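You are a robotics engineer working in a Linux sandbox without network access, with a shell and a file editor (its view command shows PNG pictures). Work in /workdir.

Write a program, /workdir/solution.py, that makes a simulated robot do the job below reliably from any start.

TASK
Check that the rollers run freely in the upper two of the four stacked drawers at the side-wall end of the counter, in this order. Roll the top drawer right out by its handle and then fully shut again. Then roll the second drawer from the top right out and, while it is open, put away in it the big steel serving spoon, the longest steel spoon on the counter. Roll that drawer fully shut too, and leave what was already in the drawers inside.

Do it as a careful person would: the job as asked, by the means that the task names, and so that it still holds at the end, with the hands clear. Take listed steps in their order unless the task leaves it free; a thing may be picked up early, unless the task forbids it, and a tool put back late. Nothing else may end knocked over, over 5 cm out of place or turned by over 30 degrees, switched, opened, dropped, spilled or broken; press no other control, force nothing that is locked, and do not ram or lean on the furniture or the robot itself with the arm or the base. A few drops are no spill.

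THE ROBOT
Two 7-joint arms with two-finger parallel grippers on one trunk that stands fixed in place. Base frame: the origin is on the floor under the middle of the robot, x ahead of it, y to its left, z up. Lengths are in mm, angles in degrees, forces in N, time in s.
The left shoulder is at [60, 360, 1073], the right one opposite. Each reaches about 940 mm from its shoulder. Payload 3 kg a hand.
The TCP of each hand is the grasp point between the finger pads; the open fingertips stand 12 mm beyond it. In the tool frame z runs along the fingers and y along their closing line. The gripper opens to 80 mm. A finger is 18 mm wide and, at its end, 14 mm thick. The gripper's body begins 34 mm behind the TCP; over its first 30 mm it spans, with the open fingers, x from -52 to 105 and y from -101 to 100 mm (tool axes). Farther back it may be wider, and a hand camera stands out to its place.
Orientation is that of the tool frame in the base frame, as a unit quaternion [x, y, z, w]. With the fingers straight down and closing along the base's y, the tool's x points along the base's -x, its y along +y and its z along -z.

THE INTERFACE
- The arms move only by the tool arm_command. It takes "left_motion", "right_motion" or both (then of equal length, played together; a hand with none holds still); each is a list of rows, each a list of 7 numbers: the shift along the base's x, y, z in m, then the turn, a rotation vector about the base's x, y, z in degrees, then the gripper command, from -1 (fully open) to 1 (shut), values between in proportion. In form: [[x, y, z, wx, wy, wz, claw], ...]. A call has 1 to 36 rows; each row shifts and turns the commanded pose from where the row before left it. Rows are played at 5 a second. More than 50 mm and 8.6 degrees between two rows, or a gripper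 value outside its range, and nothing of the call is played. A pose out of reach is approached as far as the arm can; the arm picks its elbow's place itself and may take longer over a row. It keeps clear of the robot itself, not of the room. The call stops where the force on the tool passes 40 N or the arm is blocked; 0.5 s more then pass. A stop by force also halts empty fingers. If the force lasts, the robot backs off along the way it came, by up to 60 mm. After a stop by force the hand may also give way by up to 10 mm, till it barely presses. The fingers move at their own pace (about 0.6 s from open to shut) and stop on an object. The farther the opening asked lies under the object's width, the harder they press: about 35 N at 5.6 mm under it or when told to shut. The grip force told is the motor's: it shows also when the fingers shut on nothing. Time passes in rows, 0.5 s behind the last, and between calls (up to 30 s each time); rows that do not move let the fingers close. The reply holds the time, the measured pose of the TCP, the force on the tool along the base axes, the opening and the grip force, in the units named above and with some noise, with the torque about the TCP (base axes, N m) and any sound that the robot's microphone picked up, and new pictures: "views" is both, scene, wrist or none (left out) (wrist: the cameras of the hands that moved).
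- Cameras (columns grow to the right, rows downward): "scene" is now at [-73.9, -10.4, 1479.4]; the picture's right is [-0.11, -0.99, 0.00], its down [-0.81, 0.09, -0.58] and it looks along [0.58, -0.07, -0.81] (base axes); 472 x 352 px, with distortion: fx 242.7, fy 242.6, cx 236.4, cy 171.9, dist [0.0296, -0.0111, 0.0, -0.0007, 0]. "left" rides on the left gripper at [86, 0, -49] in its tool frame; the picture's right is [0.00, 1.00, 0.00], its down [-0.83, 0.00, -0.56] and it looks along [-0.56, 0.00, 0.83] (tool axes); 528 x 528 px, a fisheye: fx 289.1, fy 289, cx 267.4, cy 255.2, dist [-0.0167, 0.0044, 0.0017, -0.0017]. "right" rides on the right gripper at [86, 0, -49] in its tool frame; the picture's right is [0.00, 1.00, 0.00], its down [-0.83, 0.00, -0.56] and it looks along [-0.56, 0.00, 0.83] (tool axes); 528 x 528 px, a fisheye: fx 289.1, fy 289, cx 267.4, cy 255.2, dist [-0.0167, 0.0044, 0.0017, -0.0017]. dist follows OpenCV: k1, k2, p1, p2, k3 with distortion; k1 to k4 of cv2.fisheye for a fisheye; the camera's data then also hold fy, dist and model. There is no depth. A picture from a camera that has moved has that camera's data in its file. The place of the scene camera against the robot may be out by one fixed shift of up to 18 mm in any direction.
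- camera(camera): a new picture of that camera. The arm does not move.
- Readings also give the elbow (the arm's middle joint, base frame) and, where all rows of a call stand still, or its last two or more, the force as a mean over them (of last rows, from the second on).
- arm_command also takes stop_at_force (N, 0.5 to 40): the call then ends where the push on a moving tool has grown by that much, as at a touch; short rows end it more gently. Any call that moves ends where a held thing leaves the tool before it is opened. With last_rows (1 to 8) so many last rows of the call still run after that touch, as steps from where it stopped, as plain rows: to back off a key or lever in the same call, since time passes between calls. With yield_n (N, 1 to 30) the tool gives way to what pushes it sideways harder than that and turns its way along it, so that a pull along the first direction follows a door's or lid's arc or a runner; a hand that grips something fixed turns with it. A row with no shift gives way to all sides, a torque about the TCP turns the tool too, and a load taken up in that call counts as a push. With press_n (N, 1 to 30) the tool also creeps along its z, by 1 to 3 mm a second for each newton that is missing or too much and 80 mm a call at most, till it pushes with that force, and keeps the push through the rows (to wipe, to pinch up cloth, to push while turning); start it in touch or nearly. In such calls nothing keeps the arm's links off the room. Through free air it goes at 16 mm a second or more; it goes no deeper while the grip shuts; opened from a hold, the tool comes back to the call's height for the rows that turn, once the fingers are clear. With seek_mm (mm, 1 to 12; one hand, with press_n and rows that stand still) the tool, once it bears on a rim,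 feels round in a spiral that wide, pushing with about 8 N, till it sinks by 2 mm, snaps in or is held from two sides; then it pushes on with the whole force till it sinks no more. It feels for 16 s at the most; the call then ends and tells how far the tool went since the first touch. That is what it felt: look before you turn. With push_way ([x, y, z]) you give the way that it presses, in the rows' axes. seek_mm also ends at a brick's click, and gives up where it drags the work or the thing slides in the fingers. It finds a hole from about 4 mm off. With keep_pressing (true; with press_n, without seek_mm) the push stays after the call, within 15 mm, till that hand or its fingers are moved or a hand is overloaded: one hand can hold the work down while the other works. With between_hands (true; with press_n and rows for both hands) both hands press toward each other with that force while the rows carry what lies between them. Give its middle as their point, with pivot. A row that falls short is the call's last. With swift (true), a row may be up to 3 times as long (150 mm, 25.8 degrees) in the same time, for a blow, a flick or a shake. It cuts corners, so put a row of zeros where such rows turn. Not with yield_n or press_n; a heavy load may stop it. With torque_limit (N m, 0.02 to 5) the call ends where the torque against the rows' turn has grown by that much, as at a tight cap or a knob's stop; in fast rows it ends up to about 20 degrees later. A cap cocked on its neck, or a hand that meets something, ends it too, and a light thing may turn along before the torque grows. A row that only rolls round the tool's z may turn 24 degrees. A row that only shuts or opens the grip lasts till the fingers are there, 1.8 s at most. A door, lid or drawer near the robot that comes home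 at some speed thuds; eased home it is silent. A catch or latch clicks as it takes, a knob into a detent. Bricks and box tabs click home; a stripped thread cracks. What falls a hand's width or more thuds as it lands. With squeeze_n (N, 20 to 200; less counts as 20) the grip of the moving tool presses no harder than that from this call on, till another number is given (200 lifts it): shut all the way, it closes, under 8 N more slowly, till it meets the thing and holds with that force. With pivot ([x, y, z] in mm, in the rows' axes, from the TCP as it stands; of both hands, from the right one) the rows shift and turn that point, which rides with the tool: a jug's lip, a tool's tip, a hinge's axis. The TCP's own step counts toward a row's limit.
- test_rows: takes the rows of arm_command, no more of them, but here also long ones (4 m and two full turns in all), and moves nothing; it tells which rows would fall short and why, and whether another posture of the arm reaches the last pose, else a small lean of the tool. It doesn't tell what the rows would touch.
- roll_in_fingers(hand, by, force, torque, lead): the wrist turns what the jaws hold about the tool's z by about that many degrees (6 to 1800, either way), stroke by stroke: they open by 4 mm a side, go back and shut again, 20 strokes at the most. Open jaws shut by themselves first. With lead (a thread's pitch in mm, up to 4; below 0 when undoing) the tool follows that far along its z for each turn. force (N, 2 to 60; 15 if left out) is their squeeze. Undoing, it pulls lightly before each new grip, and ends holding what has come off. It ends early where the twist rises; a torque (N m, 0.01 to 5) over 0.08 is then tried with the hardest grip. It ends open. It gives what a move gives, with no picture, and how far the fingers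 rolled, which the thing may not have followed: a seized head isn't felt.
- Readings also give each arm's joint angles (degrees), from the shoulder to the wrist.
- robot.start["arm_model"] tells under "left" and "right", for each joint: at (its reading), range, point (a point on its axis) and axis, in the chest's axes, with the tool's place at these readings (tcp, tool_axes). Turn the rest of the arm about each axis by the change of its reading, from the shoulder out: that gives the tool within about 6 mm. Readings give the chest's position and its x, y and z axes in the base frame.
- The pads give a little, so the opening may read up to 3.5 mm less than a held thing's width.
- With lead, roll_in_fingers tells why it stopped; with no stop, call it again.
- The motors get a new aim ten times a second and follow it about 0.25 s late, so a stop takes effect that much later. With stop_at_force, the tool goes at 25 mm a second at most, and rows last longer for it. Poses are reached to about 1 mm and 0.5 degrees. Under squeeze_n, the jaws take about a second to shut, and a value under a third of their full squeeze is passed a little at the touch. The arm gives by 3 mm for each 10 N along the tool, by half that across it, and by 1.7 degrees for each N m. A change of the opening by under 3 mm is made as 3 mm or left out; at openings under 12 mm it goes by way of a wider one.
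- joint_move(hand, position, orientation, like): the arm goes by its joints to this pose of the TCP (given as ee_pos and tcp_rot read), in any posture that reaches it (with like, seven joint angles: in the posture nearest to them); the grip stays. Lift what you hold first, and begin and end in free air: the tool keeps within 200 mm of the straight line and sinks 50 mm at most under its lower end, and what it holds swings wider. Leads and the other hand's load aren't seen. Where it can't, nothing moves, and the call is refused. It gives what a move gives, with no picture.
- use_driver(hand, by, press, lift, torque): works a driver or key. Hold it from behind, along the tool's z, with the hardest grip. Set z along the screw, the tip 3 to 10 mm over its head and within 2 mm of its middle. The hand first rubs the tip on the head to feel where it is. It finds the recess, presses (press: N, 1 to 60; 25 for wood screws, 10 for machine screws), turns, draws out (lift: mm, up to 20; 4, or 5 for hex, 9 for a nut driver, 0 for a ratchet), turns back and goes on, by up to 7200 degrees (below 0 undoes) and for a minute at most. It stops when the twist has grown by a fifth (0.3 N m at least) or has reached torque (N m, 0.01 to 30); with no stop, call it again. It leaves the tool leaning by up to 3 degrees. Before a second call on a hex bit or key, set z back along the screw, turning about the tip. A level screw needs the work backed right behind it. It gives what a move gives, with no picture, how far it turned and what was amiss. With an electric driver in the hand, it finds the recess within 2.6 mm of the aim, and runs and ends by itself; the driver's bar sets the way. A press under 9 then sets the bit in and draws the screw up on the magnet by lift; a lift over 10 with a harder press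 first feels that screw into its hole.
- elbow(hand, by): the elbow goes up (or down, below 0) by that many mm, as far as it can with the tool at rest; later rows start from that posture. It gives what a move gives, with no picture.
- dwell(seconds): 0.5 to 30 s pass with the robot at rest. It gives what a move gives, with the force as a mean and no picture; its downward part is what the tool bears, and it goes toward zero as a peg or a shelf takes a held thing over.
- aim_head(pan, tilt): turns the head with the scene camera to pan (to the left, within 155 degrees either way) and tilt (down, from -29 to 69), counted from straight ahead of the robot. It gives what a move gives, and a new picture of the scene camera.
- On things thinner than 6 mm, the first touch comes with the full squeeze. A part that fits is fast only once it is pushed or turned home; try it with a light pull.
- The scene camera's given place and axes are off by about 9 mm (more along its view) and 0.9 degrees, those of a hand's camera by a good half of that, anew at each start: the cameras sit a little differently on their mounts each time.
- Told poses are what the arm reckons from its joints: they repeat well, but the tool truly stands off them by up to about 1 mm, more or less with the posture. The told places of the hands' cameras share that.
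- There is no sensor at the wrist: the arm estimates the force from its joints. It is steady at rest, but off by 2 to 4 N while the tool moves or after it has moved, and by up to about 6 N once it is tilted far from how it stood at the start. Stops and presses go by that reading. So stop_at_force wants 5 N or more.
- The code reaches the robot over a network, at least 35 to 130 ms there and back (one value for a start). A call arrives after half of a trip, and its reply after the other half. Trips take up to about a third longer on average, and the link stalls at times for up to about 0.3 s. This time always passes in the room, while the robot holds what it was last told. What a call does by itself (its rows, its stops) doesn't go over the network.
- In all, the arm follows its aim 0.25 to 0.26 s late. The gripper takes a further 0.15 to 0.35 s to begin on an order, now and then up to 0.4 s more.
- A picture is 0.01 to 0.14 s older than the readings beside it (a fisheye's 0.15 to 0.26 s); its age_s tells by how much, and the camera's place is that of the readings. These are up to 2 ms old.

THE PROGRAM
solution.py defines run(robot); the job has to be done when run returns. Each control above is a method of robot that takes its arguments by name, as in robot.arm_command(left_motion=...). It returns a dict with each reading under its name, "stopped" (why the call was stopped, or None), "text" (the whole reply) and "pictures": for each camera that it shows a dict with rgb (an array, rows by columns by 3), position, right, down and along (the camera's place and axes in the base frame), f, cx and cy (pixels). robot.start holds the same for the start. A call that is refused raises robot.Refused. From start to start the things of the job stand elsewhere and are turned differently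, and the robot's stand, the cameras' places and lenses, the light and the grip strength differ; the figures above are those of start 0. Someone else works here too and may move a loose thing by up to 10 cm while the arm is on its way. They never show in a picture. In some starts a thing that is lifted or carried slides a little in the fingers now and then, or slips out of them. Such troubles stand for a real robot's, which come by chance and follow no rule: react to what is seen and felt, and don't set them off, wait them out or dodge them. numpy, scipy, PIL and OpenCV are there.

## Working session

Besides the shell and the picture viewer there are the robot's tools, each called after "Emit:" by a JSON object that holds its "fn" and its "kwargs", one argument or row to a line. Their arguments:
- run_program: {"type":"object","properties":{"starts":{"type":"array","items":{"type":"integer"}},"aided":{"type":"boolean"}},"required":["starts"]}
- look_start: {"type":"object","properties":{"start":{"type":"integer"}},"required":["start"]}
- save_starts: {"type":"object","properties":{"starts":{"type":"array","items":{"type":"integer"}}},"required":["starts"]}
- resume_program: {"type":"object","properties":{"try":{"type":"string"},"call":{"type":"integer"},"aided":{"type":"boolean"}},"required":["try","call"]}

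Start 0 reads:
time_s: 0.0
left_ee_pos: [560.1, 327.2, 1182.3]
left_tcp_rot: [0.0, 1.0, 0.0, 0.0]
left_contact_force: [0.0, 0.0, 0.0]
left_ft_torque: [0.0, 0.0, 0.0]
left_gripper_width: 80.0
left_grasp_force: 0.1
left_joint angles: [-0.5, -11.1, 3.9, 114.5, 0.8, 76.5, 3.1]
left_elbow: [80.1, 355.2, 1399.0]
right_ee_pos: [509.3, -123.3, 1180.9]
right_tcp_rot: [0.0, 1.0, 0.001, 0.0]
right_contact_force: [0.0, 0.0, 0.0]
right_ft_torque: [0.0, 0.0, 0.0]
right_gripper_width: 80.0
right_grasp_force: 0.2
right_joint angles: [21.9, -9.9, 5.4, 113.5, 1.0, 76.3, 27.0]
right_elbow: [81.9, -343.0, 1397.9]
chest position: [-0.1, 0.0, 1073.1]
chest axes: [[1.0, 0.0, 0.0], [0.0, 1.0, 0.0], [0.0, 0.0, 1.0]]
head pan, tilt: [-6.6, 54.3]
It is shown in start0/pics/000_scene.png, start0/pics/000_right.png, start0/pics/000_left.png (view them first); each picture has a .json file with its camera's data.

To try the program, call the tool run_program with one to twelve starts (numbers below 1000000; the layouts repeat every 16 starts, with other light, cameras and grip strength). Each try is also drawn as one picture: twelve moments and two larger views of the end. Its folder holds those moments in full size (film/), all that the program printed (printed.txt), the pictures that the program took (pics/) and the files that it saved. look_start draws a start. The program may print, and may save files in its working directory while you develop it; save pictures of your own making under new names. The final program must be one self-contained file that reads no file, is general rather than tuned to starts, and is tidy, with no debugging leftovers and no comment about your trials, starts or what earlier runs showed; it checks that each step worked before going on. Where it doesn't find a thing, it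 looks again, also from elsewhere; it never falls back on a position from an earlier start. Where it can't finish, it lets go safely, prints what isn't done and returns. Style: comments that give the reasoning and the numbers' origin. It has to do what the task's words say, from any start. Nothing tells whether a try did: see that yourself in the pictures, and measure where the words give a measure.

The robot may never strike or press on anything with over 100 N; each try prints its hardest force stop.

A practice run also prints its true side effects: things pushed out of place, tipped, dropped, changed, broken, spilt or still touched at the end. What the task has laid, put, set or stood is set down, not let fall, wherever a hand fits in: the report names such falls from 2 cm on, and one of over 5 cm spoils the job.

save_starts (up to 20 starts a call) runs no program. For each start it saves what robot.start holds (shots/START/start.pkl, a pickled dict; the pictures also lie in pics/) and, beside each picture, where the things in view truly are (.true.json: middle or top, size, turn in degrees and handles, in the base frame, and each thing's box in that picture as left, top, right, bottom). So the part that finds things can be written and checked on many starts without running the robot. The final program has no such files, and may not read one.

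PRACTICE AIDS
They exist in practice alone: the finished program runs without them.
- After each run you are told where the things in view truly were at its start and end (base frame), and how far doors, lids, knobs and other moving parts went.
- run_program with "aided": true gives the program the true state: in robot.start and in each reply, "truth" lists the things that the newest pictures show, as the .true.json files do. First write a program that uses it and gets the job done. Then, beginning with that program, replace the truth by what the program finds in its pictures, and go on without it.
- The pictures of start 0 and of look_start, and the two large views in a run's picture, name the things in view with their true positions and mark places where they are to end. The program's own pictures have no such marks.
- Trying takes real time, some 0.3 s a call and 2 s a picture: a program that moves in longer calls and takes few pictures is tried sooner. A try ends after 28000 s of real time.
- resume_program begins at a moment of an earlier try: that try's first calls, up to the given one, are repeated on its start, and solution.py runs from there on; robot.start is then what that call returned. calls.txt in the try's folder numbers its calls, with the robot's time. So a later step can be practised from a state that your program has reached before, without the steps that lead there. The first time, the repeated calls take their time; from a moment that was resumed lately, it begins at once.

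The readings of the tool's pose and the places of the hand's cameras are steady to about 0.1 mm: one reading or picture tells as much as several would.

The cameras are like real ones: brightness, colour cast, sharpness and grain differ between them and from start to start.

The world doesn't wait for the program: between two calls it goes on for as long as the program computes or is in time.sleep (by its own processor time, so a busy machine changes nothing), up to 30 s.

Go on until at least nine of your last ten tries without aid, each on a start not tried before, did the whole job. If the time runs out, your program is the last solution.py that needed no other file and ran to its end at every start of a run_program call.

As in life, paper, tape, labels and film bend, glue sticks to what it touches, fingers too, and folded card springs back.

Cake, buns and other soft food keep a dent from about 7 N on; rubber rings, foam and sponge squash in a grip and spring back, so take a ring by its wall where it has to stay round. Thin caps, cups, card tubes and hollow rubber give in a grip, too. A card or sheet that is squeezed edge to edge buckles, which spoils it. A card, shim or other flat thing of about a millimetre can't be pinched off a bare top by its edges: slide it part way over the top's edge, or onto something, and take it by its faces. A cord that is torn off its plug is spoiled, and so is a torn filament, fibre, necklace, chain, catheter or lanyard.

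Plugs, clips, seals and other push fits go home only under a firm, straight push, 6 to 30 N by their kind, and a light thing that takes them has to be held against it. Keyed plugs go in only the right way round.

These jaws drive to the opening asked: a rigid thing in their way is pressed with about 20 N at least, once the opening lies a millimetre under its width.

```bash
cd /workdir; ls -laR . | head -50; cat start0/pics/*.json; nproc; free -g; python3 -c "import sys,cv2,scipy,numpy;print(sys.version,cv2.__version__,scipy.__version__,numpy.__version__)"; pip list 2>/dev/null
```

```text
.:
total 16
drwxr-xr-x  4 agent agent 4096 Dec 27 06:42 .
drwxr-xr-x 22 root  root  4096 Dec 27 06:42 ..
drwxr-xr-x  2 agent agent 4096 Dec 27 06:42 pics
drwxr-xr-x  3 agent agent 4096 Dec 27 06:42 start0

./pics:
total 8
drwxr-xr-x 2 agent agent 4096 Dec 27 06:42 .
drwxr-xr-x 4 agent agent 4096 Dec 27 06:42 ..

./start0:
total 12
drwxr-xr-x 3 agent agent 4096 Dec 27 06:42 .
drwxr-xr-x 4 agent agent 4096 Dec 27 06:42 ..
drwxr-xr-x 2 agent agent 4096 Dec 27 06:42 pics

./start0/pics:
total 960
drwxr-xr-x 2 agent agent   4096 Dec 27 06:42 .
drwxr-xr-x 3 agent agent   4096 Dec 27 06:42 ..
-rw-r--r-- 1 agent agent    268 Jan  1  1970 000_left.json
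-rw-r--r-- 1 agent agent 295648 Jan  1  1970 000_left.png
-rw-r--r-- 1 agent agent    271 Jan  1  1970 000_right.json
-rw-r--r-- 1 agent agent 439858 Jan  1  1970 000_right.png
-rw-r--r-- 1 agent agent    272 Jan  1  1970 000_scene.json
-rw-r--r-- 1 agent agent 218407 Jan  1  1970 000_scene.png
{"position": [473.0, 328.7, 1231.3], "right": [-0.0012, 1.0, 0.0009], "down": [0.8264, 0.0005, 0.563], "along": [0.563, 0.0015, -0.8264], "f": 289.1, "cx": 267.4, "cy": 255.2, "fy": 289.0, "dist": [-0.0167, 0.0044, 0.0017, -0.0017], "model": "fisheye", "age_s": 0.241}{"position": [422.9, -123.1, 1230.2], "right": [-0.001, 1.0, 0.0016], "down": [0.8264, -0.0001, 0.5632], "along": [0.5632, 0.0019, -0.8264], "f": 289.1, "cx": 267.4, "cy": 255.2, "fy": 289.0, "dist": [-0.0167, 0.0044, 0.0017, -0.0017], "model": "fisheye", "age_s": 0.213}{"position": [-73.9, -10.4, 1479.4], "right": [-0.1148, -0.9934, 0.0], "down": [-0.807, 0.0933, -0.5831], "along": [0.5792, -0.0669, -0.8124], "f": 242.7, "cx": 236.4, "cy": 171.9, "fy": 242.6, "dist": [0.0296, -0.0111, 0.0, -0.0007, 0], "model": "radial", "age_s": 0.044}2
               total        used        free      shared  buff/cache   available
Mem:               3           0           3           0           0           3
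Swap:              0           0           0
3.13.15 (main, Aug  5 2026, 12:25:43) [GCC 15.3.0] 4.12.0 1.16.1 2.3.5
```

View /workdir/start0/pics/000_scene.png

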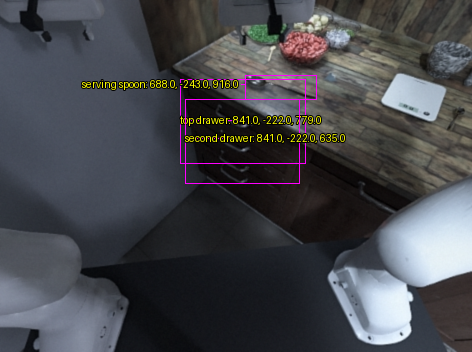

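View /workdir/start0/pics/000_right.png

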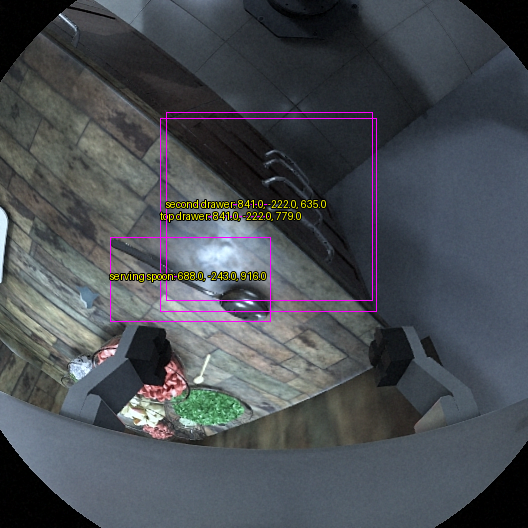

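View /workdir/start0/pics/000_left.png

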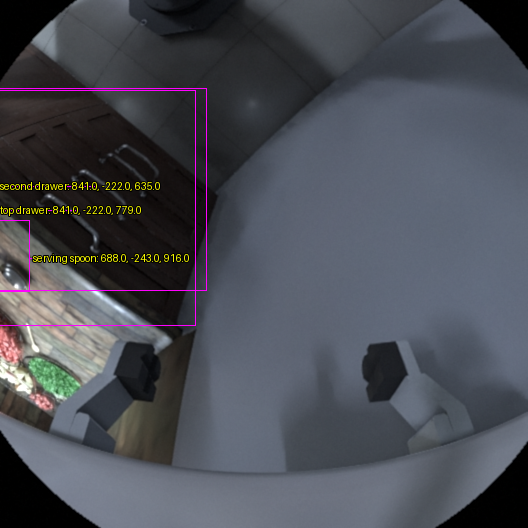

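Emit:
{"fn": "save_starts", "kwargs": {
  "starts": [0,1,2,3,4,5,6,7,8,9,10,11,12,13,14,15]
}}

```text
shots/0: start.pkl, pics/000_scene.true.json, pics/000_right.true.json, pics/000_left.true.json
shots/1: start.pkl, pics/000_scene.true.json, pics/000_right.true.json, pics/000_left.true.json
shots/2: start.pkl, pics/000_scene.true.json, pics/000_right.true.json, pics/000_left.true.json
shots/3: start.pkl, pics/000_scene.true.json, pics/000_right.true.json, pics/000_left.true.json
shots/4: start.pkl, pics/000_scene.true.json, pics/000_right.true.json, pics/000_left.true.json
shots/5: start.pkl, pics/000_scene.true.json, pics/000_right.true.json, pics/000_left.true.json
shots/6: start.pkl, pics/000_scene.true.json, pics/000_right.true.json, pics/000_left.true.json
shots/7: start.pkl, pics/000_scene.true.json, pics/000_right.true.json, pics/000_left.true.json
shots/8: start.pkl, pics/000_scene.true.json, pics/000_right.true.json, pics/000_left.true.json
shots/9: start.pkl, pics/000_scene.true.json, pics/000_right.true.json, pics/000_left.true.json
shots/10: start.pkl, pics/000_scene.true.json, pics/000_right.true.json, pics/000_left.true.json
shots/11: start.pkl, pics/000_scene.true.json, pics/000_right.true.json, pics/000_left.true.json
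shots/12: start.pkl, pics/000_scene.true.json, pics/000_right.true.json, pics/000_left.true.json
shots/13: start.pkl, pics/000_scene.true.json, pics/000_right.true.json, pics/000_left.true.json
shots/14: start.pkl, pics/000_scene.true.json, pics/000_right.true.json, pics/000_left.true.json
shots/15: start.pkl, pics/000_scene.true.json, pics/000_right.true.json, pics/000_left.true.json
```

```bash
cd /workdir; ls -R shots/0; cat shots/0/pics/000_right.true.json; echo; python3 -c "
import pickle,pprint
d=pickle.load(open('shots/0/start.pkl','rb'))
for k,v in d.items():
    if k=='pictures':
        for c,p in v.items(): print(c,{a:(b if a!='rgb' else b.shape) for a,b in p.items()})
    else: print(k, v)
"
```

```text
shots/0:
pics
start.pkl

shots/0/pics:
000_left.json
000_left.png
000_left.true.json
000_right.json
000_right.png
000_right.true.json
000_scene.json
000_scene.png
000_scene.true.json
{"time_s": 0.0, "things": [{"name": "top drawer", "centre": [841.0, -222.0, 779.0], "handles": [[667.0, -47.0, 797.0]], "moves": "slides", "axis": [-0.71, 0.71, 0.0], "now": 0.0, "shut_open": [0.0, 475.0], "box": [160, 118, 376, 311]}, {"name": "second drawer", "centre": [841.0, -222.0, 635.0], "handles": [[667.0, -47.0, 653.0]], "moves": "slides", "axis": [-0.71, 0.71, 0.0], "now": 0.0, "shut_open": [0.0, 475.0], "box": [166, 112, 372, 300]}, {"name": "serving spoon", "centre": [688.0, -243.0, 916.0], "size": [268.0, 57.0, 21.0], "yaw": 62.0, "tilt": 0, "foot_top_z": [905.0, 927.0], "handles": [[671.0, -276.0, 915.0]], "box": [110, 237, 270, 321]}]}
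stopped None
text time_s: 0.0
left_ee_pos: [560.1, 327.2, 1182.3]
left_tcp_rot: [0.0, 1.0, 0.0, 0.0]
left_contact_force: [0.0, 0.0, 0.0]
left_ft_torque: [0.0, 0.0, 0.0]
left_gripper_width: 80.0
left_grasp_force: 0.1
left_joint angles: [-0.5, -11.1, 3.9, 114.5, 0.8, 76.5, 3.1]
left_elbow: [80.1, 355.2, 1399.0]
right_ee_pos: [509.3, -123.3, 1180.9]
right_tcp_rot: [0.0, 1.0, 0.001, 0.0]
right_contact_force: [0.0, 0.0, 0.0]
right_ft_torque: [0.0, 0.0, 0.0]
right_gripper_width: 80.0
right_grasp_force: 0.2
right_joint angles: [21.9, -9.9, 5.4, 113.5, 1.0, 76.3, 27.0]
right_elbow: [81.9, -343.0, 1397.9]
chest position: [-0.1, 0.0, 1073.1]
chest axes: [[1.0, 0.0, 0.0], [0.0, 1.0, 0.0], [0.0, 0.0, 1.0]]
head pan, tilt: [-6.6, 54.3]
time_s 0.0
left_ee_pos [560.1, 327.2, 1182.3]
left_tcp_rot [0.0, 1.0, 0.0, 0.0]
left_contact_force [0.0, 0.0, 0.0]
left_ft_torque [0.0, 0.0, 0.0]
left_gripper_width 80.0
left_grasp_force 0.1
left_joint angles [-0.5, -11.1, 3.9, 114.5, 0.8, 76.5, 3.1]
left_elbow [80.1, 355.2, 1399.0]
right_ee_pos [509.3, -123.3, 1180.9]
right_tcp_rot [0.0, 1.0, 0.001, 0.0]
right_contact_force [0.0, 0.0, 0.0]
right_ft_torque [0.0, 0.0, 0.0]
right_gripper_width 80.0
right_grasp_force 0.2
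right_joint angles [21.9, -9.9, 5.4, 113.5, 1.0, 76.3, 27.0]
right_elbow [81.9, -343.0, 1397.9]
chest position [-0.1, 0.0, 1073.1]
chest axes [[1.0, 0.0, 0.0], [0.0, 1.0, 0.0], [0.0, 0.0, 1.0]]
head pan, tilt [-6.6, 54.3]
scene {'position': array([ -73.9,  -10.4, 1479.4]), 'right': array([-0.1148, -0.9934,  0.    ]), 'down': array([-0.807 ,  0.0933, -0.5831]), 'along': array([ 0.5792, -0.0669, -0.8124]), 'f': 242.7, 'cx': 236.4, 'cy': 171.9, 'fy': 242.6, 'dist': array([ 0.0296, -0.0111,  0.    , -0.0007,  0.    ]), 'model': 'radial', 'age_s': 0.044, 'rgb': (352, 472, 3)}
right {'position': array([ 422.9, -123.1, 1230.2]), 'right': array([-0.001 ,  1.    ,  0.0016]), 'down': array([ 8.264e-01, -1.000e-04,  5.632e-01]), 'along': array([ 0.5632,  0.0019, -0.8264]), 'f': 289.1, 'cx': 267.4, 'cy': 255.2, 'fy': 289.0, 'dist': array([-0.0167,  0.0044,  0.0017, -0.0017]), 'model': 'fisheye', 'age_s': 0.213, 'rgb': (528, 528, 3)}
left {'position': array([ 473. ,  328.7, 1231.3]), 'right': array([-1.2e-03,  1.0e+00,  9.0e-04]), 'down': array([8.264e-01, 5.000e-04, 5.630e-01]), 'along': array([ 0.563 ,  0.0015, -0.8264]), 'f': 289.1, 'cx': 267.4, 'cy': 255.2, 'fy': 289.0, 'dist': array([-0.0167,  0.0044,  0.0017, -0.0017]), 'model': 'fisheye', 'age_s': 0.241, 'rgb': (528, 528, 3)}
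arm_model {'left': {'at': [-0.54, -11.08, 3.91, 114.54, 0.75, 76.51, 3.09], 'range': [[-164.0, 164.0], [-99.0, 99.0], [-164.0, 164.0], [6.0, 174.0], [-164.0, 164.0], [-33.0, 179.0], [-209.0, 119.0]], 'point': [[60.0, 360.0, 0.0], [60.0, 360.0, 0.0], [-0.7, 359.4, 310.1], [80.1, 354.6, 325.9], [472.1, 332.1, 316.6], [472.1, 332.1, 316.6], [560.0, 327.3, 209.6]], 'axis': [[0.0, 0.0, -1.0], [-0.0095, 1.0, 0.0], [0.1922, 0.0018, -0.9814], [0.0575, 0.9983, 0.0131], [-0.971, 0.0529, 0.2332], [0.0544, 0.9985, 0.0003], [0.0, -0.0003, 1.0]], 'slides': [False, False, False, False, False, False, False], 'tcp': [560.0, 327.4, 109.6], 'tool_axes': [[-1.0, 0.0005, 0.0], [0.0005, 1.0, 0.0003], [0.0, 0.0003, -1.0]]}, 'right': {'at': [21.91, -9.92, 5.39, 113.53, 1.0, 76.3, 27.02], 'range': [[-164.0, 164.0], [-99.0, 99.0], [-164.0, 164.0], [6.0, 174.0], [-164.0, 164.0], [-33.0, 179.0], [-209.0, 119.0]], 'point': [[60.0, -360.0, 0.0], [60.0, -360.0, 0.0], [9.5, -380.3, 311.3], [81.7, -342.9, 325.4], [430.9, -163.5, 315.0], [430.9, -163.5, 315.0], [509.3, -123.4, 208.0]], 'axis': [[0.0, 0.0, 1.0], [-0.3731, 0.9278, 0.0], [-0.1598, -0.0643, 0.9851], [-0.4573, 0.8891, -0.0162], [0.8659, 0.4411, -0.236], [-0.4537, 0.8911, 0.0009], [0.0003, 0.0011, -1.0]], 'slides': [False, False, False, False, False, False, False], 'tcp': [509.4, -123.3, 108.0], 'tool_axes': [[-1.0, 0.0006, -0.0003], [0.0006, 1.0, 0.0011], [0.0003, 0.0011, -1.0]]}}
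```

```bash
cd /workdir; mkdir -p w; cat > w/mont.py <<'E'
import pickle,numpy as np,cv2
for cam in ['scene','right','left']:
    ims=[]
    for s in range(16):
        d=pickle.load(open(f'shots/{s}/start.pkl','rb'))
        im=d['pictures'][cam]['rgb'][:,:,::-1].copy()
        cv2.putText(im,str(s),(5,25),0,0.8,(0,255,255),2)
        ims.append(im)
    M=np.vstack([np.hstack(ims[i*4:i*4+4]) for i in range(4)])
    cv2.imwrite(f'w/m_{cam}.png',M)
E
python3 w/mont.py
```

```text
(no output)
```

View /workdir/w/m_scene.png

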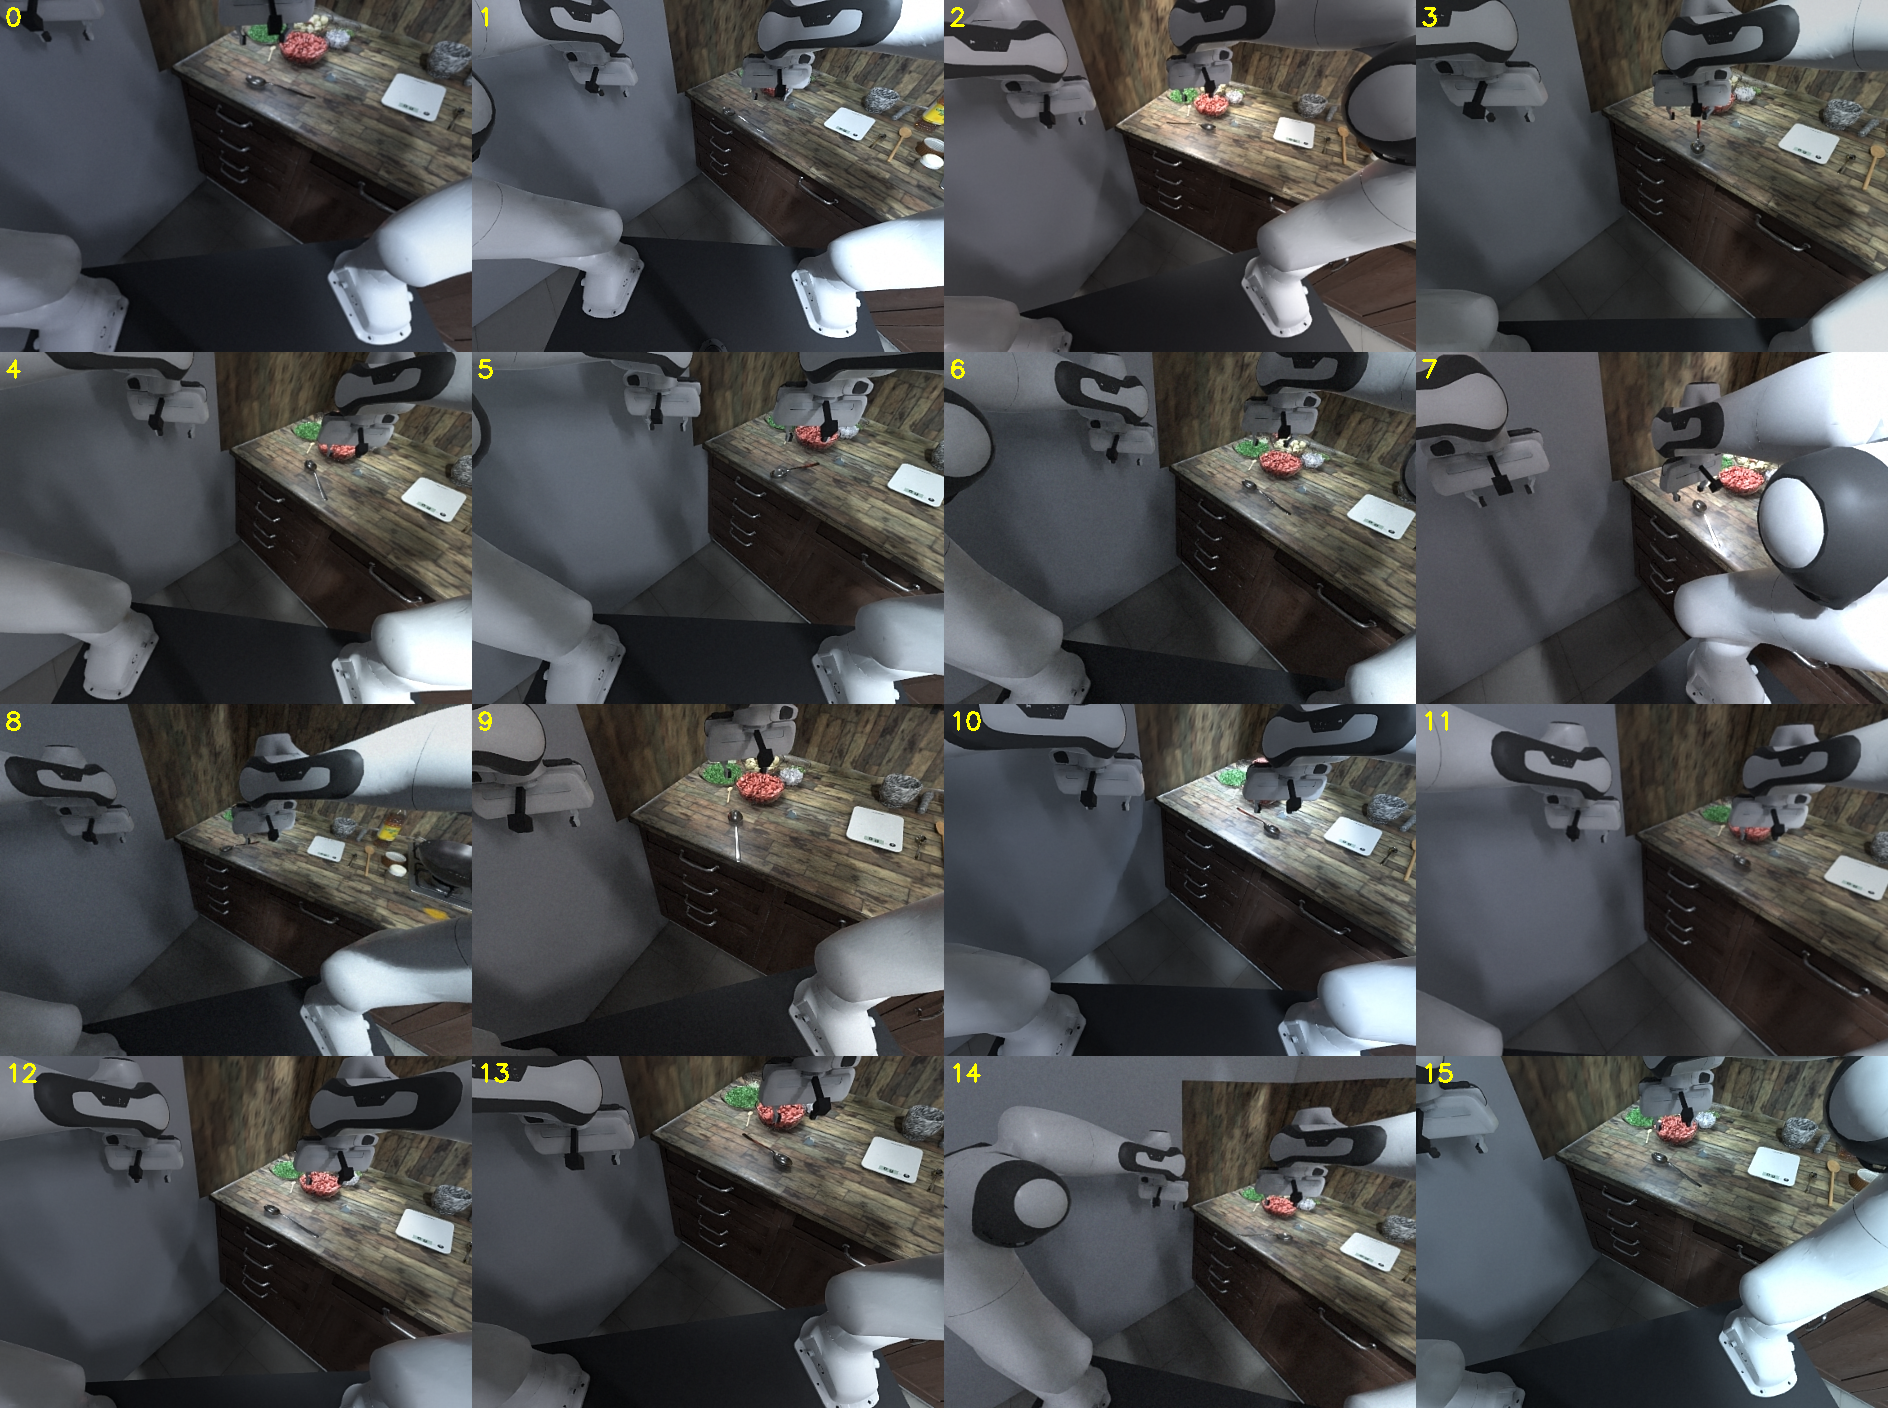

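View /workdir/w/m_right.png

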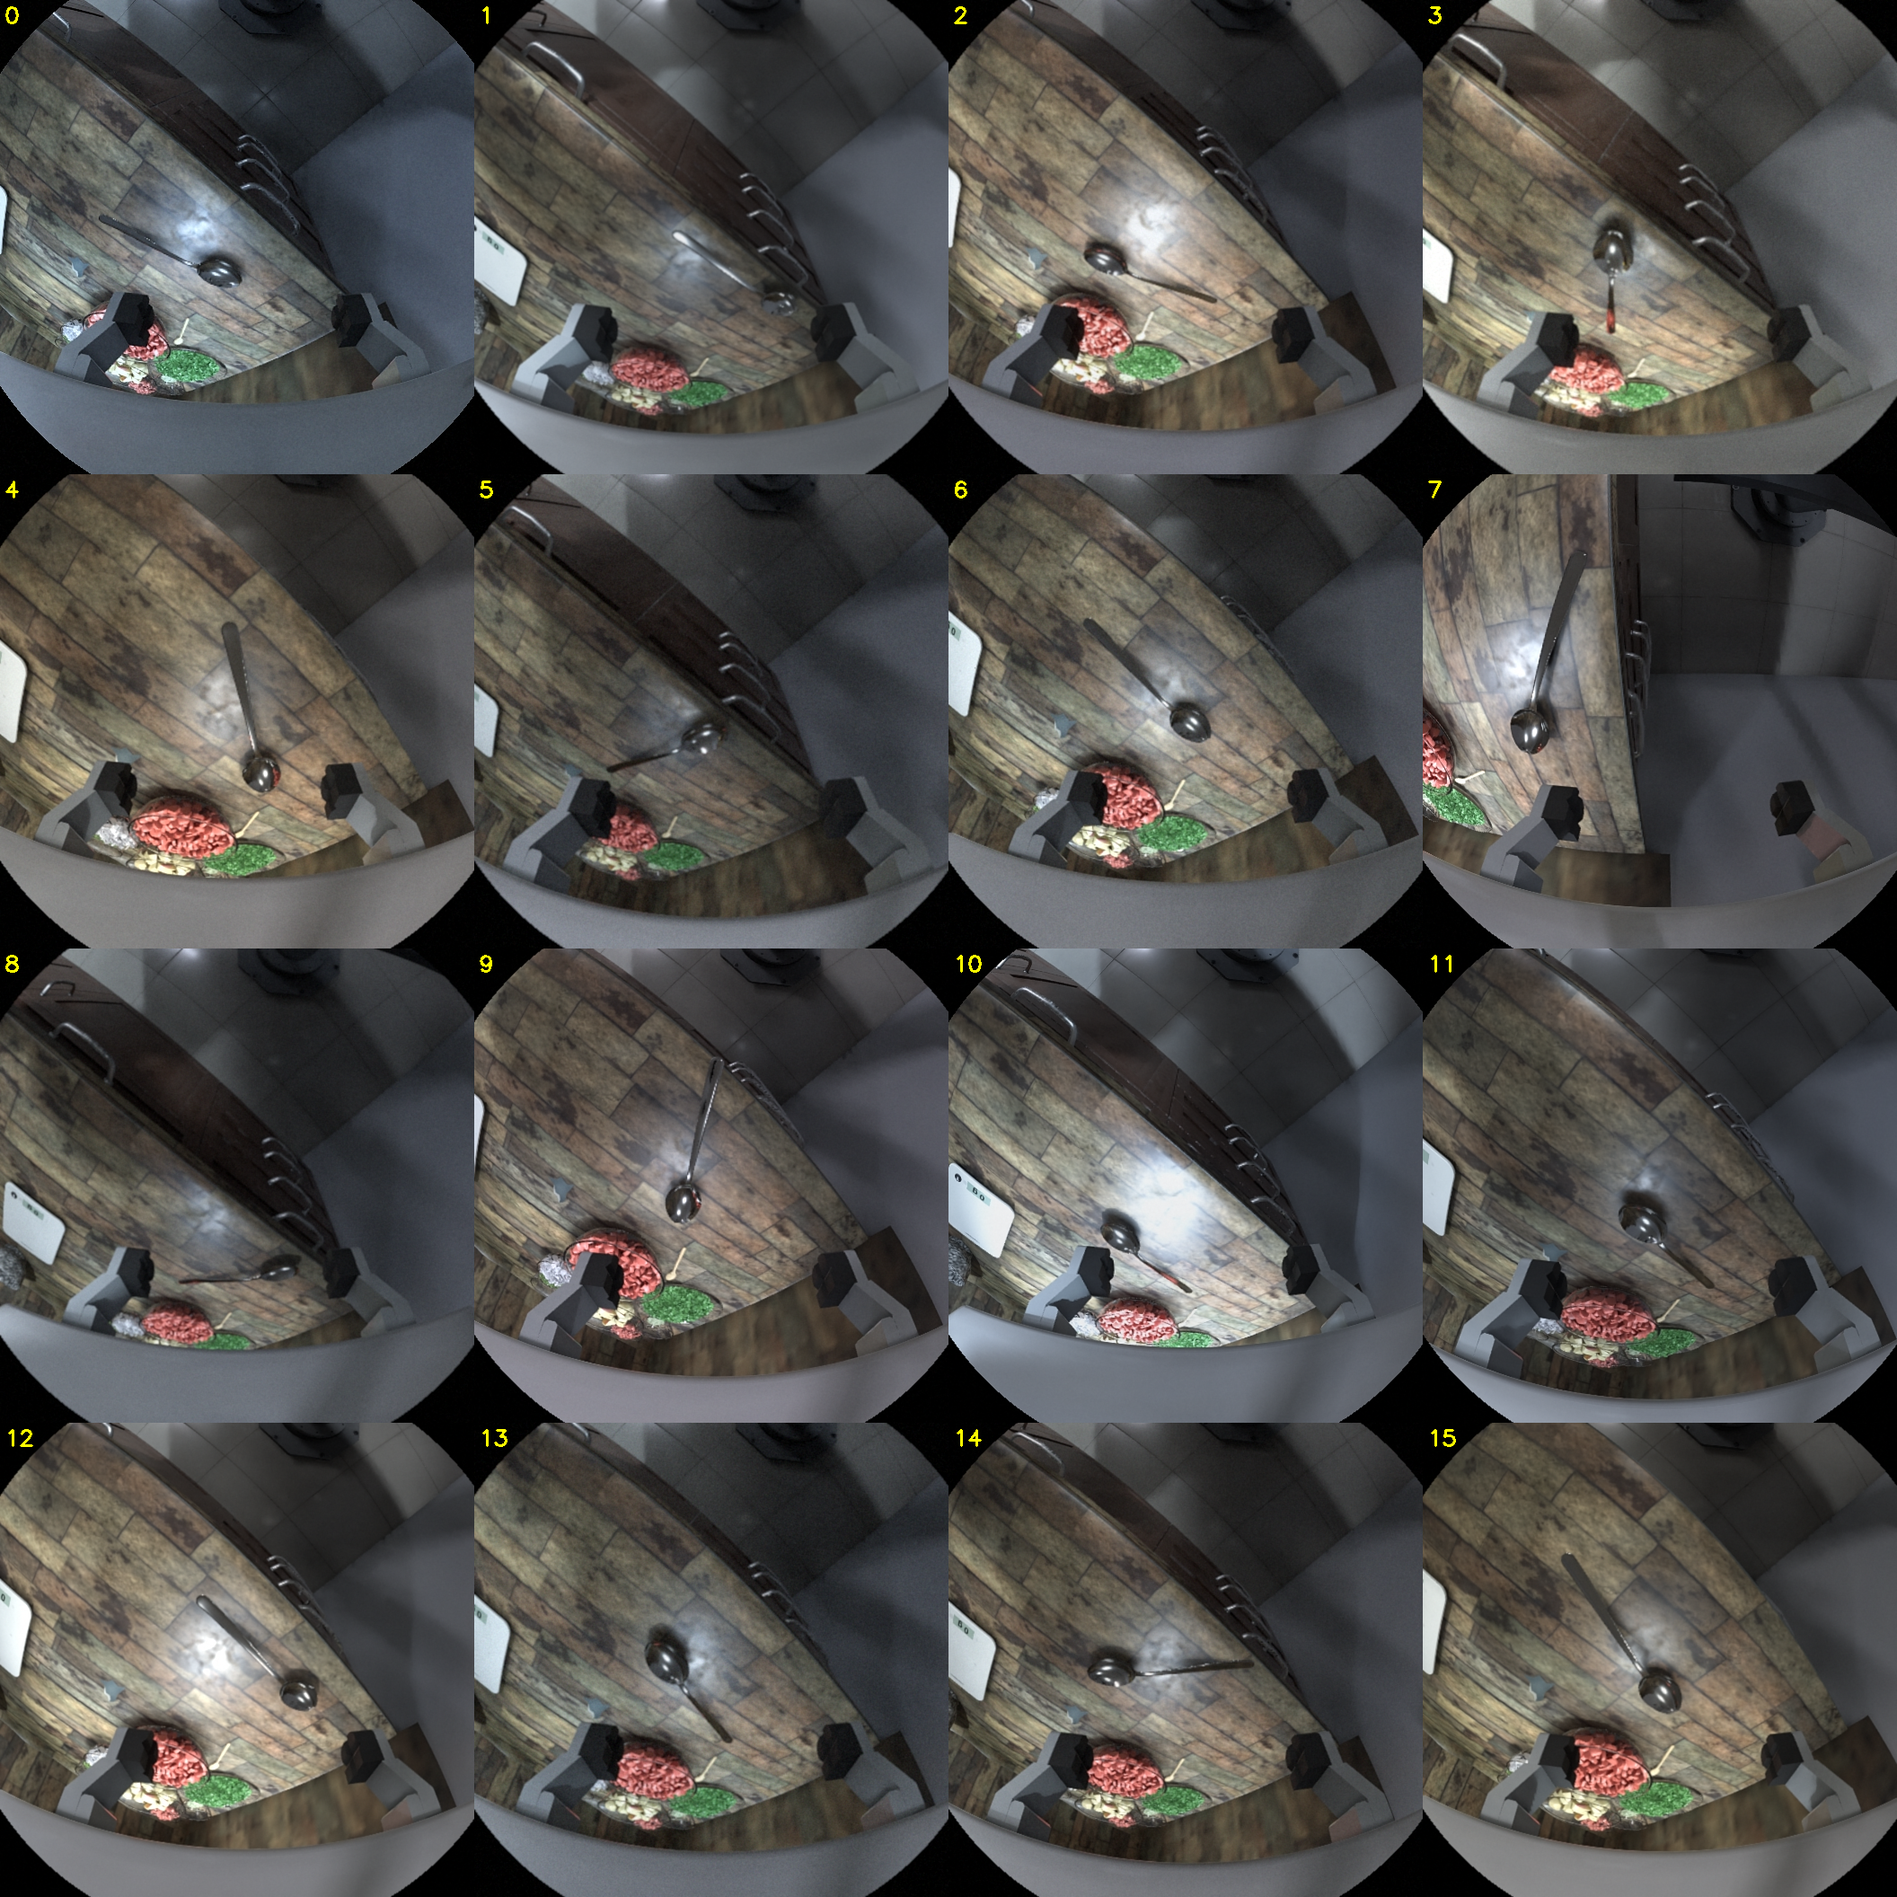

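```bash
cd /workdir; python3 -c "
import pickle,json
for s in range(16):
    d=pickle.load(open(f'shots/{s}/start.pkl','rb'))
    T={}
    for c in ['scene','right','left']:
        for t in json.load(open(f'shots/{s}/pics/000_{c}.true.json'))['things']: T[t['name']]=t
    print(s,'L',d['left_ee_pos'],'R',d['right_ee_pos'],d['head pan, tilt'],d['chest position'])
    for n,t in T.items():
        if n=='second drawer': continue
        print('   ',n,{k:v for k,v in t.items() if k not in('name','box','moves','now')})
"
```

```text
0 L [560.1, 327.2, 1182.3] R [509.3, -123.3, 1180.9] [-6.6, 54.3] [-0.1, 0.0, 1073.1]
    top drawer {'centre': [841.0, -222.0, 779.0], 'handles': [[667.0, -47.0, 797.0]], 'axis': [-0.71, 0.71, 0.0], 'shut_open': [0.0, 475.0]}
    serving spoon {'centre': [688.0, -243.0, 916.0], 'size': [268.0, 57.0, 21.0], 'yaw': 62.0, 'tilt': 0, 'foot_top_z': [905.0, 927.0], 'handles': [[671.0, -276.0, 915.0]]}
1 L [532.9, 396.9, 1151.5] R [521.5, -151.7, 1161.7] [4.2, 51.4] [0.2, -0.2, 1072.9]
    top drawer {'centre': [983.0, -151.0, 779.0], 'handles': [[808.0, 23.0, 797.0]], 'axis': [-0.71, 0.71, 0.0], 'shut_open': [0.0, 475.0]}
    serving spoon {'centre': [736.0, -107.0, 916.0], 'size': [268.0, 57.0, 21.0], 'yaw': 50.0, 'tilt': 0, 'foot_top_z': [905.0, 927.0], 'handles': [[712.0, -135.0, 915.0]]}
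2 L [517.5, 184.5, 1163.5] R [536.5, -239.7, 1186.7] [-14.6, 47.1] [0.2, 0.0, 1072.9]
    top drawer {'centre': [841.0, -292.0, 779.0], 'handles': [[667.0, -118.0, 797.0]], 'axis': [-0.71, 0.71, 0.0], 'shut_open': [0.0, 475.0]}
    serving spoon {'centre': [782.0, -293.0, 916.0], 'size': [268.0, 57.0, 21.0], 'yaw': -122.0, 'tilt': 0, 'foot_top_z': [905.0, 927.0], 'handles': [[802.0, -261.0, 915.0]]}
3 L [469.9, 332.4, 1189.0] R [558.6, -112.8, 1140.6] [-0.7, 43.4] [0.0, -0.1, 1073.0]
    top drawer {'centre': [983.0, -151.0, 779.0], 'handles': [[808.0, 23.0, 797.0]], 'axis': [-0.71, 0.71, 0.0], 'shut_open': [0.0, 475.0]}
    serving spoon {'centre': [788.0, -202.0, 916.0], 'size': [268.0, 57.0, 21.0], 'yaw': 169.0, 'tilt': 0, 'foot_top_z': [905.0, 927.0], 'handles': [[825.0, -209.0, 915.0]]}
4 L [500.0, 250.4, 1203.0] R [604.4, -275.6, 1114.6] [6.4, 49.4] [0.1, 0.0, 1072.9]
    top drawer {'centre': [912.0, -222.0, 779.0], 'handles': [[738.0, -47.0, 797.0]], 'axis': [-0.71, 0.71, 0.0], 'shut_open': [0.0, 475.0]}
    serving spoon {'centre': [734.0, -257.0, 916.0], 'size': [268.0, 57.0, 21.0], 'yaw': 11.0, 'tilt': 0, 'foot_top_z': [905.0, 927.0], 'handles': [[697.0, -265.0, 915.0]]}
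    carrot dish {'centre': [985.0, -381.0, 937.0], 'size': [213.0, 213.0, 63.0], 'yaw': -135.0, 'tilt': 0, 'foot_top_z': [905.0, 968.0]}
5 L [573.3, 172.2, 1167.3] R [497.8, -215.2, 1182.0] [2.8, 48.2] [-0.1, -0.1, 1073.1]
    top drawer {'centre': [912.0, -292.0, 779.0], 'handles': [[738.0, -118.0, 797.0]], 'axis': [-0.71, 0.71, 0.0], 'shut_open': [0.0, 475.0]}
    serving spoon {'centre': [737.0, -317.0, 916.0], 'size': [268.0, 57.0, 21.0], 'yaw': 119.0, 'tilt': 0, 'foot_top_z': [905.0, 927.0], 'handles': [[755.0, -350.0, 915.0]]}
6 L [605.8, 278.0, 1123.6] R [662.2, -184.9, 1188.1] [7.5, 43.0] [0.1, -0.1, 1073.1]
    top drawer {'centre': [947.0, -186.0, 779.0], 'handles': [[773.0, -12.0, 797.0]], 'axis': [-0.71, 0.71, 0.0], 'shut_open': [0.0, 475.0]}
    serving spoon {'centre': [764.0, -248.0, 916.0], 'size': [268.0, 57.0, 21.0], 'yaw': 40.0, 'tilt': 0, 'foot_top_z': [905.0, 927.0], 'handles': [[736.0, -272.0, 915.0]]}
7 L [481.2, -61.3, 1202.7] R [379.3, -508.1, 1106.8] [-34.7, 38.3] [-0.1, -0.0, 1072.9]
    top drawer {'centre': [588.0, -802.0, 779.0], 'handles': [[588.0, -555.0, 797.0]], 'axis': [0.0, 1.0, 0.0], 'shut_open': [0.0, 475.0]}
    serving spoon {'centre': [411.0, -648.0, 916.0], 'size': [268.0, 57.0, 21.0], 'yaw': -26.0, 'tilt': 0, 'foot_top_z': [905.0, 927.0], 'handles': [[377.0, -631.0, 915.0]]}
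8 L [619.8, 323.9, 1129.9] R [473.8, -213.5, 1166.4] [-11.9, 41.6] [-0.1, 0.0, 1073.1]
    top drawer {'centre': [983.0, -222.0, 779.0], 'handles': [[808.0, -47.0, 797.0]], 'axis': [-0.71, 0.71, 0.0], 'shut_open': [0.0, 475.0]}
    serving spoon {'centre': [843.0, -223.0, 916.0], 'size': [268.0, 57.0, 21.0], 'yaw': 107.0, 'tilt': 0, 'foot_top_z': [905.0, 927.0], 'handles': [[854.0, -259.0, 915.0]]}
9 L [441.5, 201.2, 1149.5] R [508.4, -249.8, 1187.0] [-13.3, 48.1] [-0.1, -0.0, 1073.0]
    top drawer {'centre': [771.0, -292.0, 779.0], 'handles': [[596.0, -118.0, 797.0]], 'axis': [-0.71, 0.71, 0.0], 'shut_open': [0.0, 475.0]}
    serving spoon {'centre': [599.0, -278.0, 916.0], 'size': [268.0, 57.0, 21.0], 'yaw': -14.0, 'tilt': 0, 'foot_top_z': [905.0, 927.0], 'handles': [[563.0, -269.0, 915.0]]}
10 L [469.3, 210.7, 1178.8] R [528.8, -249.9, 1145.8] [2.3, 48.2] [-0.2, -0.1, 1073.1]
    top drawer {'centre': [983.0, -222.0, 779.0], 'handles': [[808.0, -47.0, 797.0]], 'axis': [-0.71, 0.71, 0.0], 'shut_open': [0.0, 475.0]}
    serving spoon {'centre': [832.0, -320.0, 916.0], 'size': [268.0, 57.0, 21.0], 'yaw': -149.0, 'tilt': 0, 'foot_top_z': [905.0, 927.0], 'handles': [[864.0, -301.0, 915.0]]}
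11 L [577.5, 240.3, 1128.5] R [632.5, -269.4, 1122.8] [4.0, 37.9] [0.0, -0.1, 1073.0]
    top drawer {'centre': [983.0, -222.0, 779.0], 'handles': [[808.0, -47.0, 797.0]], 'axis': [-0.71, 0.71, 0.0], 'shut_open': [0.0, 475.0]}
    serving spoon {'centre': [874.0, -246.0, 916.0], 'size': [268.0, 57.0, 21.0], 'yaw': -148.0, 'tilt': 0, 'foot_top_z': [905.0, 927.0], 'handles': [[906.0, -226.0, 915.0]]}
12 L [565.7, 231.0, 1163.5] R [518.0, -282.1, 1176.7] [-1.4, 41.1] [0.0, 0.1, 1073.1]
    top drawer {'centre': [841.0, -292.0, 779.0], 'handles': [[667.0, -118.0, 797.0]], 'axis': [-0.71, 0.71, 0.0], 'shut_open': [0.0, 475.0]}
    serving spoon {'centre': [660.0, -253.0, 916.0], 'size': [268.0, 57.0, 21.0], 'yaw': 43.0, 'tilt': 0, 'foot_top_z': [905.0, 927.0], 'handles': [[633.0, -279.0, 915.0]]}
13 L [448.5, 184.9, 1105.3] R [494.1, -305.7, 1158.6] [-7.2, 52.5] [-0.1, 0.2, 1073.0]
    top drawer {'centre': [841.0, -292.0, 779.0], 'handles': [[667.0, -118.0, 797.0]], 'axis': [-0.71, 0.71, 0.0], 'shut_open': [0.0, 475.0]}
    serving spoon {'centre': [713.0, -337.0, 916.0], 'size': [268.0, 57.0, 21.0], 'yaw': -155.0, 'tilt': 0, 'foot_top_z': [905.0, 927.0], 'handles': [[747.0, -321.0, 915.0]]}
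14 L [612.2, 220.2, 1126.3] R [593.5, -223.9, 1188.6] [10.1, 35.8] [-0.1, 0.1, 1073.0]
    top drawer {'centre': [983.0, -222.0, 779.0], 'handles': [[808.0, -47.0, 797.0]], 'axis': [-0.71, 0.71, 0.0], 'shut_open': [0.0, 475.0]}
    serving spoon {'centre': [759.0, -254.0, 916.0], 'size': [268.0, 57.0, 21.0], 'yaw': -88.0, 'tilt': 0, 'foot_top_z': [905.0, 927.0], 'handles': [[758.0, -217.0, 915.0]]}
15 L [470.5, 273.4, 1187.4] R [571.1, -252.8, 1142.8] [-13.7, 50.0] [-0.1, -0.1, 1073.1]
    top drawer {'centre': [841.0, -222.0, 779.0], 'handles': [[667.0, -47.0, 797.0]], 'axis': [-0.71, 0.71, 0.0], 'shut_open': [0.0, 475.0]}
    serving spoon {'centre': [656.0, -305.0, 916.0], 'size': [268.0, 57.0, 21.0], 'yaw': 29.0, 'tilt': 0, 'foot_top_z': [905.0, 927.0], 'handles': [[623.0, -323.0, 915.0]]}
    carrot dish {'centre': [914.0, -381.0, 937.0], 'size': [213.0, 213.0, 63.0], 'yaw': -135.0, 'tilt': 0, 'foot_top_z': [905.0, 968.0]}
    small wooden spoon {'centre': [941.0, -260.0, 909.0], 'size': [125.0, 23.0, 9.0], 'yaw': -22.0, 'tilt': 14, 'foot_top_z': [902.0, 916.0]}
```

```bash
cd /workdir; cat > w/lib.py <<'E'
import pickle,json,numpy as np,cv2
def project(p,P):
    P=np.asarray(P,float); d=P-np.asarray(p['position'])
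    x=d@np.asarray(p['right']); y=d@np.asarray(p['down']); z=d@np.asarray(p['along'])
    k=p['dist']
    if p['model']=='fisheye':
        r=np.hypot(x,y)+1e-9; th=np.arctan2(r,z); t2=th*th
        td=th*(1+t2*(k[0]+t2*(k[1]+t2*(k[2]+t2*k[3]))))
        u=td*x/r; v=td*y/r
        bad=th>1.3
    else:
        bad=z<1
        z=np.maximum(z,1); a=x/z;b=y/z; r2=a*a+b*b
        bad=bad|(r2>3)
        s=1+r2*(k[0]+r2*(k[1]+r2*k[4]))
        u=a*s+2*k[2]*a*b+k[3]*(r2+2*a*a); v=b*s+k[2]*(r2+2*b*b)+2*k[3]*a*b
    uv=np.stack([p['cx']+p['f']*u,p['cy']+p['fy']*v],-1)
    uv[bad]=-100
    return uv
def ray(p,uv):
    uv=np.asarray(uv,float).reshape(-1,1,2)
    K=np.array([[p['f'],0,p['cx']],[0,p['fy'],p['cy']],[0,0,1]])
    if p['model']=='fisheye': n=cv2.fisheye.undistortPoints(uv,K,np.asarray(p['dist'],float))
    else: n=cv2.undistortPoints(uv,K,np.asarray(p['dist'],float))
    n=n.reshape(-1,2)
    d=n[:,:1]*np.asarray(p['right'])+n[:,1:]*np.asarray(p['down'])+np.asarray(p['along'])
    return d/np.linalg.norm(d,axis=1,keepdims=True)
def truth(s):
    T={}
    for c in ['scene','right','left']:
        for t in json.load(open(f'/workdir/shots/{s}/pics/000_{c}.true.json'))['things']: T[t['name']]=t
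    return T
def kframe(T):
    h=np.array(T['top drawer']['handles'][0]); n=np.array(T['top drawer']['axis']); n/=np.linalg.norm(n)
    a=np.array([n[1],-n[0],0])   # toward the wall
    return np.array([h[0],h[1],0]),a,n
def start(s): return pickle.load(open(f'/workdir/shots/{s}/start.pkl','rb'))
def rect(p,o,e1,e2,r1,r2,step):
    A,B=np.meshgrid(np.arange(r1[0],r1[1],step),np.arange(r2[0],r2[1],step))
    P=o+A[...,None]*e1+B[...,None]*e2
    uv=project(p,P).astype(np.float32)
    return cv2.remap(p['rgb'],uv[...,0],uv[...,1],cv2.INTER_CUBIC)
def grid(im,r1,r2,step,d=100):
    im=im.copy()
    for a in range(int(np.ceil(r1[0]/d))*d,int(r1[1]),d):
        x=int((a-r1[0])/step); cv2.line(im,(x,0),(x,8),(255,255,0),1); cv2.putText(im,str(a),(x-10,20),0,0.35,(255,255,0),1)
        for b in range(int(np.ceil(r2[0]/d))*d,int(r2[1]),d):
            y=int((b-r2[0])/step); cv2.drawMarker(im,(x,y),(255,255,0),cv2.MARKER_CROSS,5)
    for b in range(int(np.ceil(r2[0]/d))*d,int(r2[1]),d):
        y=int((b-r2[0])/step); cv2.putText(im,str(b),(2,y+4),0,0.35,(255,255,0),1)
    return im
def gam(im,g=0.6): return (255*(im/255.)**g).astype(np.uint8)
def save(n,im): cv2.imwrite(n,im[:,:,::-1])
def loadpic(f):
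    p=json.load(open(f[:-4]+'.json')); p['rgb']=cv2.imread(f)[:,:,::-1].copy()
    for k in ['position','right','down','along','dist']: p[k]=np.array(p[k],float)
    return p
E
cat > w/a.py <<'E'
from lib import *
Z=np.array([0,0,1.])
for s in range(16):
    T=truth(s); o,a,n=kframe(T); sp=T['serving spoon']; c=np.array(sp['centre'])-o
    yaw=np.radians(sp['yaw']); d=np.array([np.cos(yaw),np.sin(yaw),0])
    print(s,'robot at',np.round([-o@a,-o@n]),'spoon',np.round([c@a,c@n]),'dir',round(np.degrees(np.arctan2(d@n,d@a))))
ims=[]
for s,cam,z in [(4,'right',905),(9,'scene',905),(1,'scene',0),(0,'left',0)]:
    T=truth(s); o,a,n=kframe(T); p=start(s)['pictures'][cam]
    r1,r2=(-900,500),(-700,700)
    ims.append(grid(gam(rect(p,o+z*Z,-a,n,(-500,900),r2,2)),(-500,900),r2,2))
save('o.png',np.vstack([np.hstack(ims[:2]),np.hstack(ims[2:])]))
E
cd w; python3 a.py
```

```text
0 robot at [-438.  505.] spoon [-124. -153.] dir 17
1 robot at [-588.  555.] spoon [-143.  -41.] dir 5
2 robot at [-388.  555.] spoon [ -42. -205.] dir -167
3 robot at [-588.  555.] spoon [-173. -145.] dir 124
4 robot at [-489.  555.] spoon [-151. -146.] dir -34
5 robot at [-438.  605.] spoon [-141. -140.] dir 74
6 robot at [-538.  555.] spoon [-173. -161.] dir -5
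7 robot at [-588.  555.] spoon [-177.  -93.] dir -26
8 robot at [-538.  605.] spoon [-100. -149.] dir 62
9 robot at [-338.  505.] spoon [-111. -115.] dir -59
10 robot at [-538.  605.] spoon [-176. -210.] dir 166
11 robot at [-538.  605.] spoon [ -94. -187.] dir 167
12 robot at [-388.  555.] spoon [-100.  -91.] dir -2
13 robot at [-388.  555.] spoon [-122. -187.] dir 160
14 robot at [-538.  605.] spoon [-181. -112.] dir -133
15 robot at [-438.  505.] spoon [-190. -175.] dir -16
```

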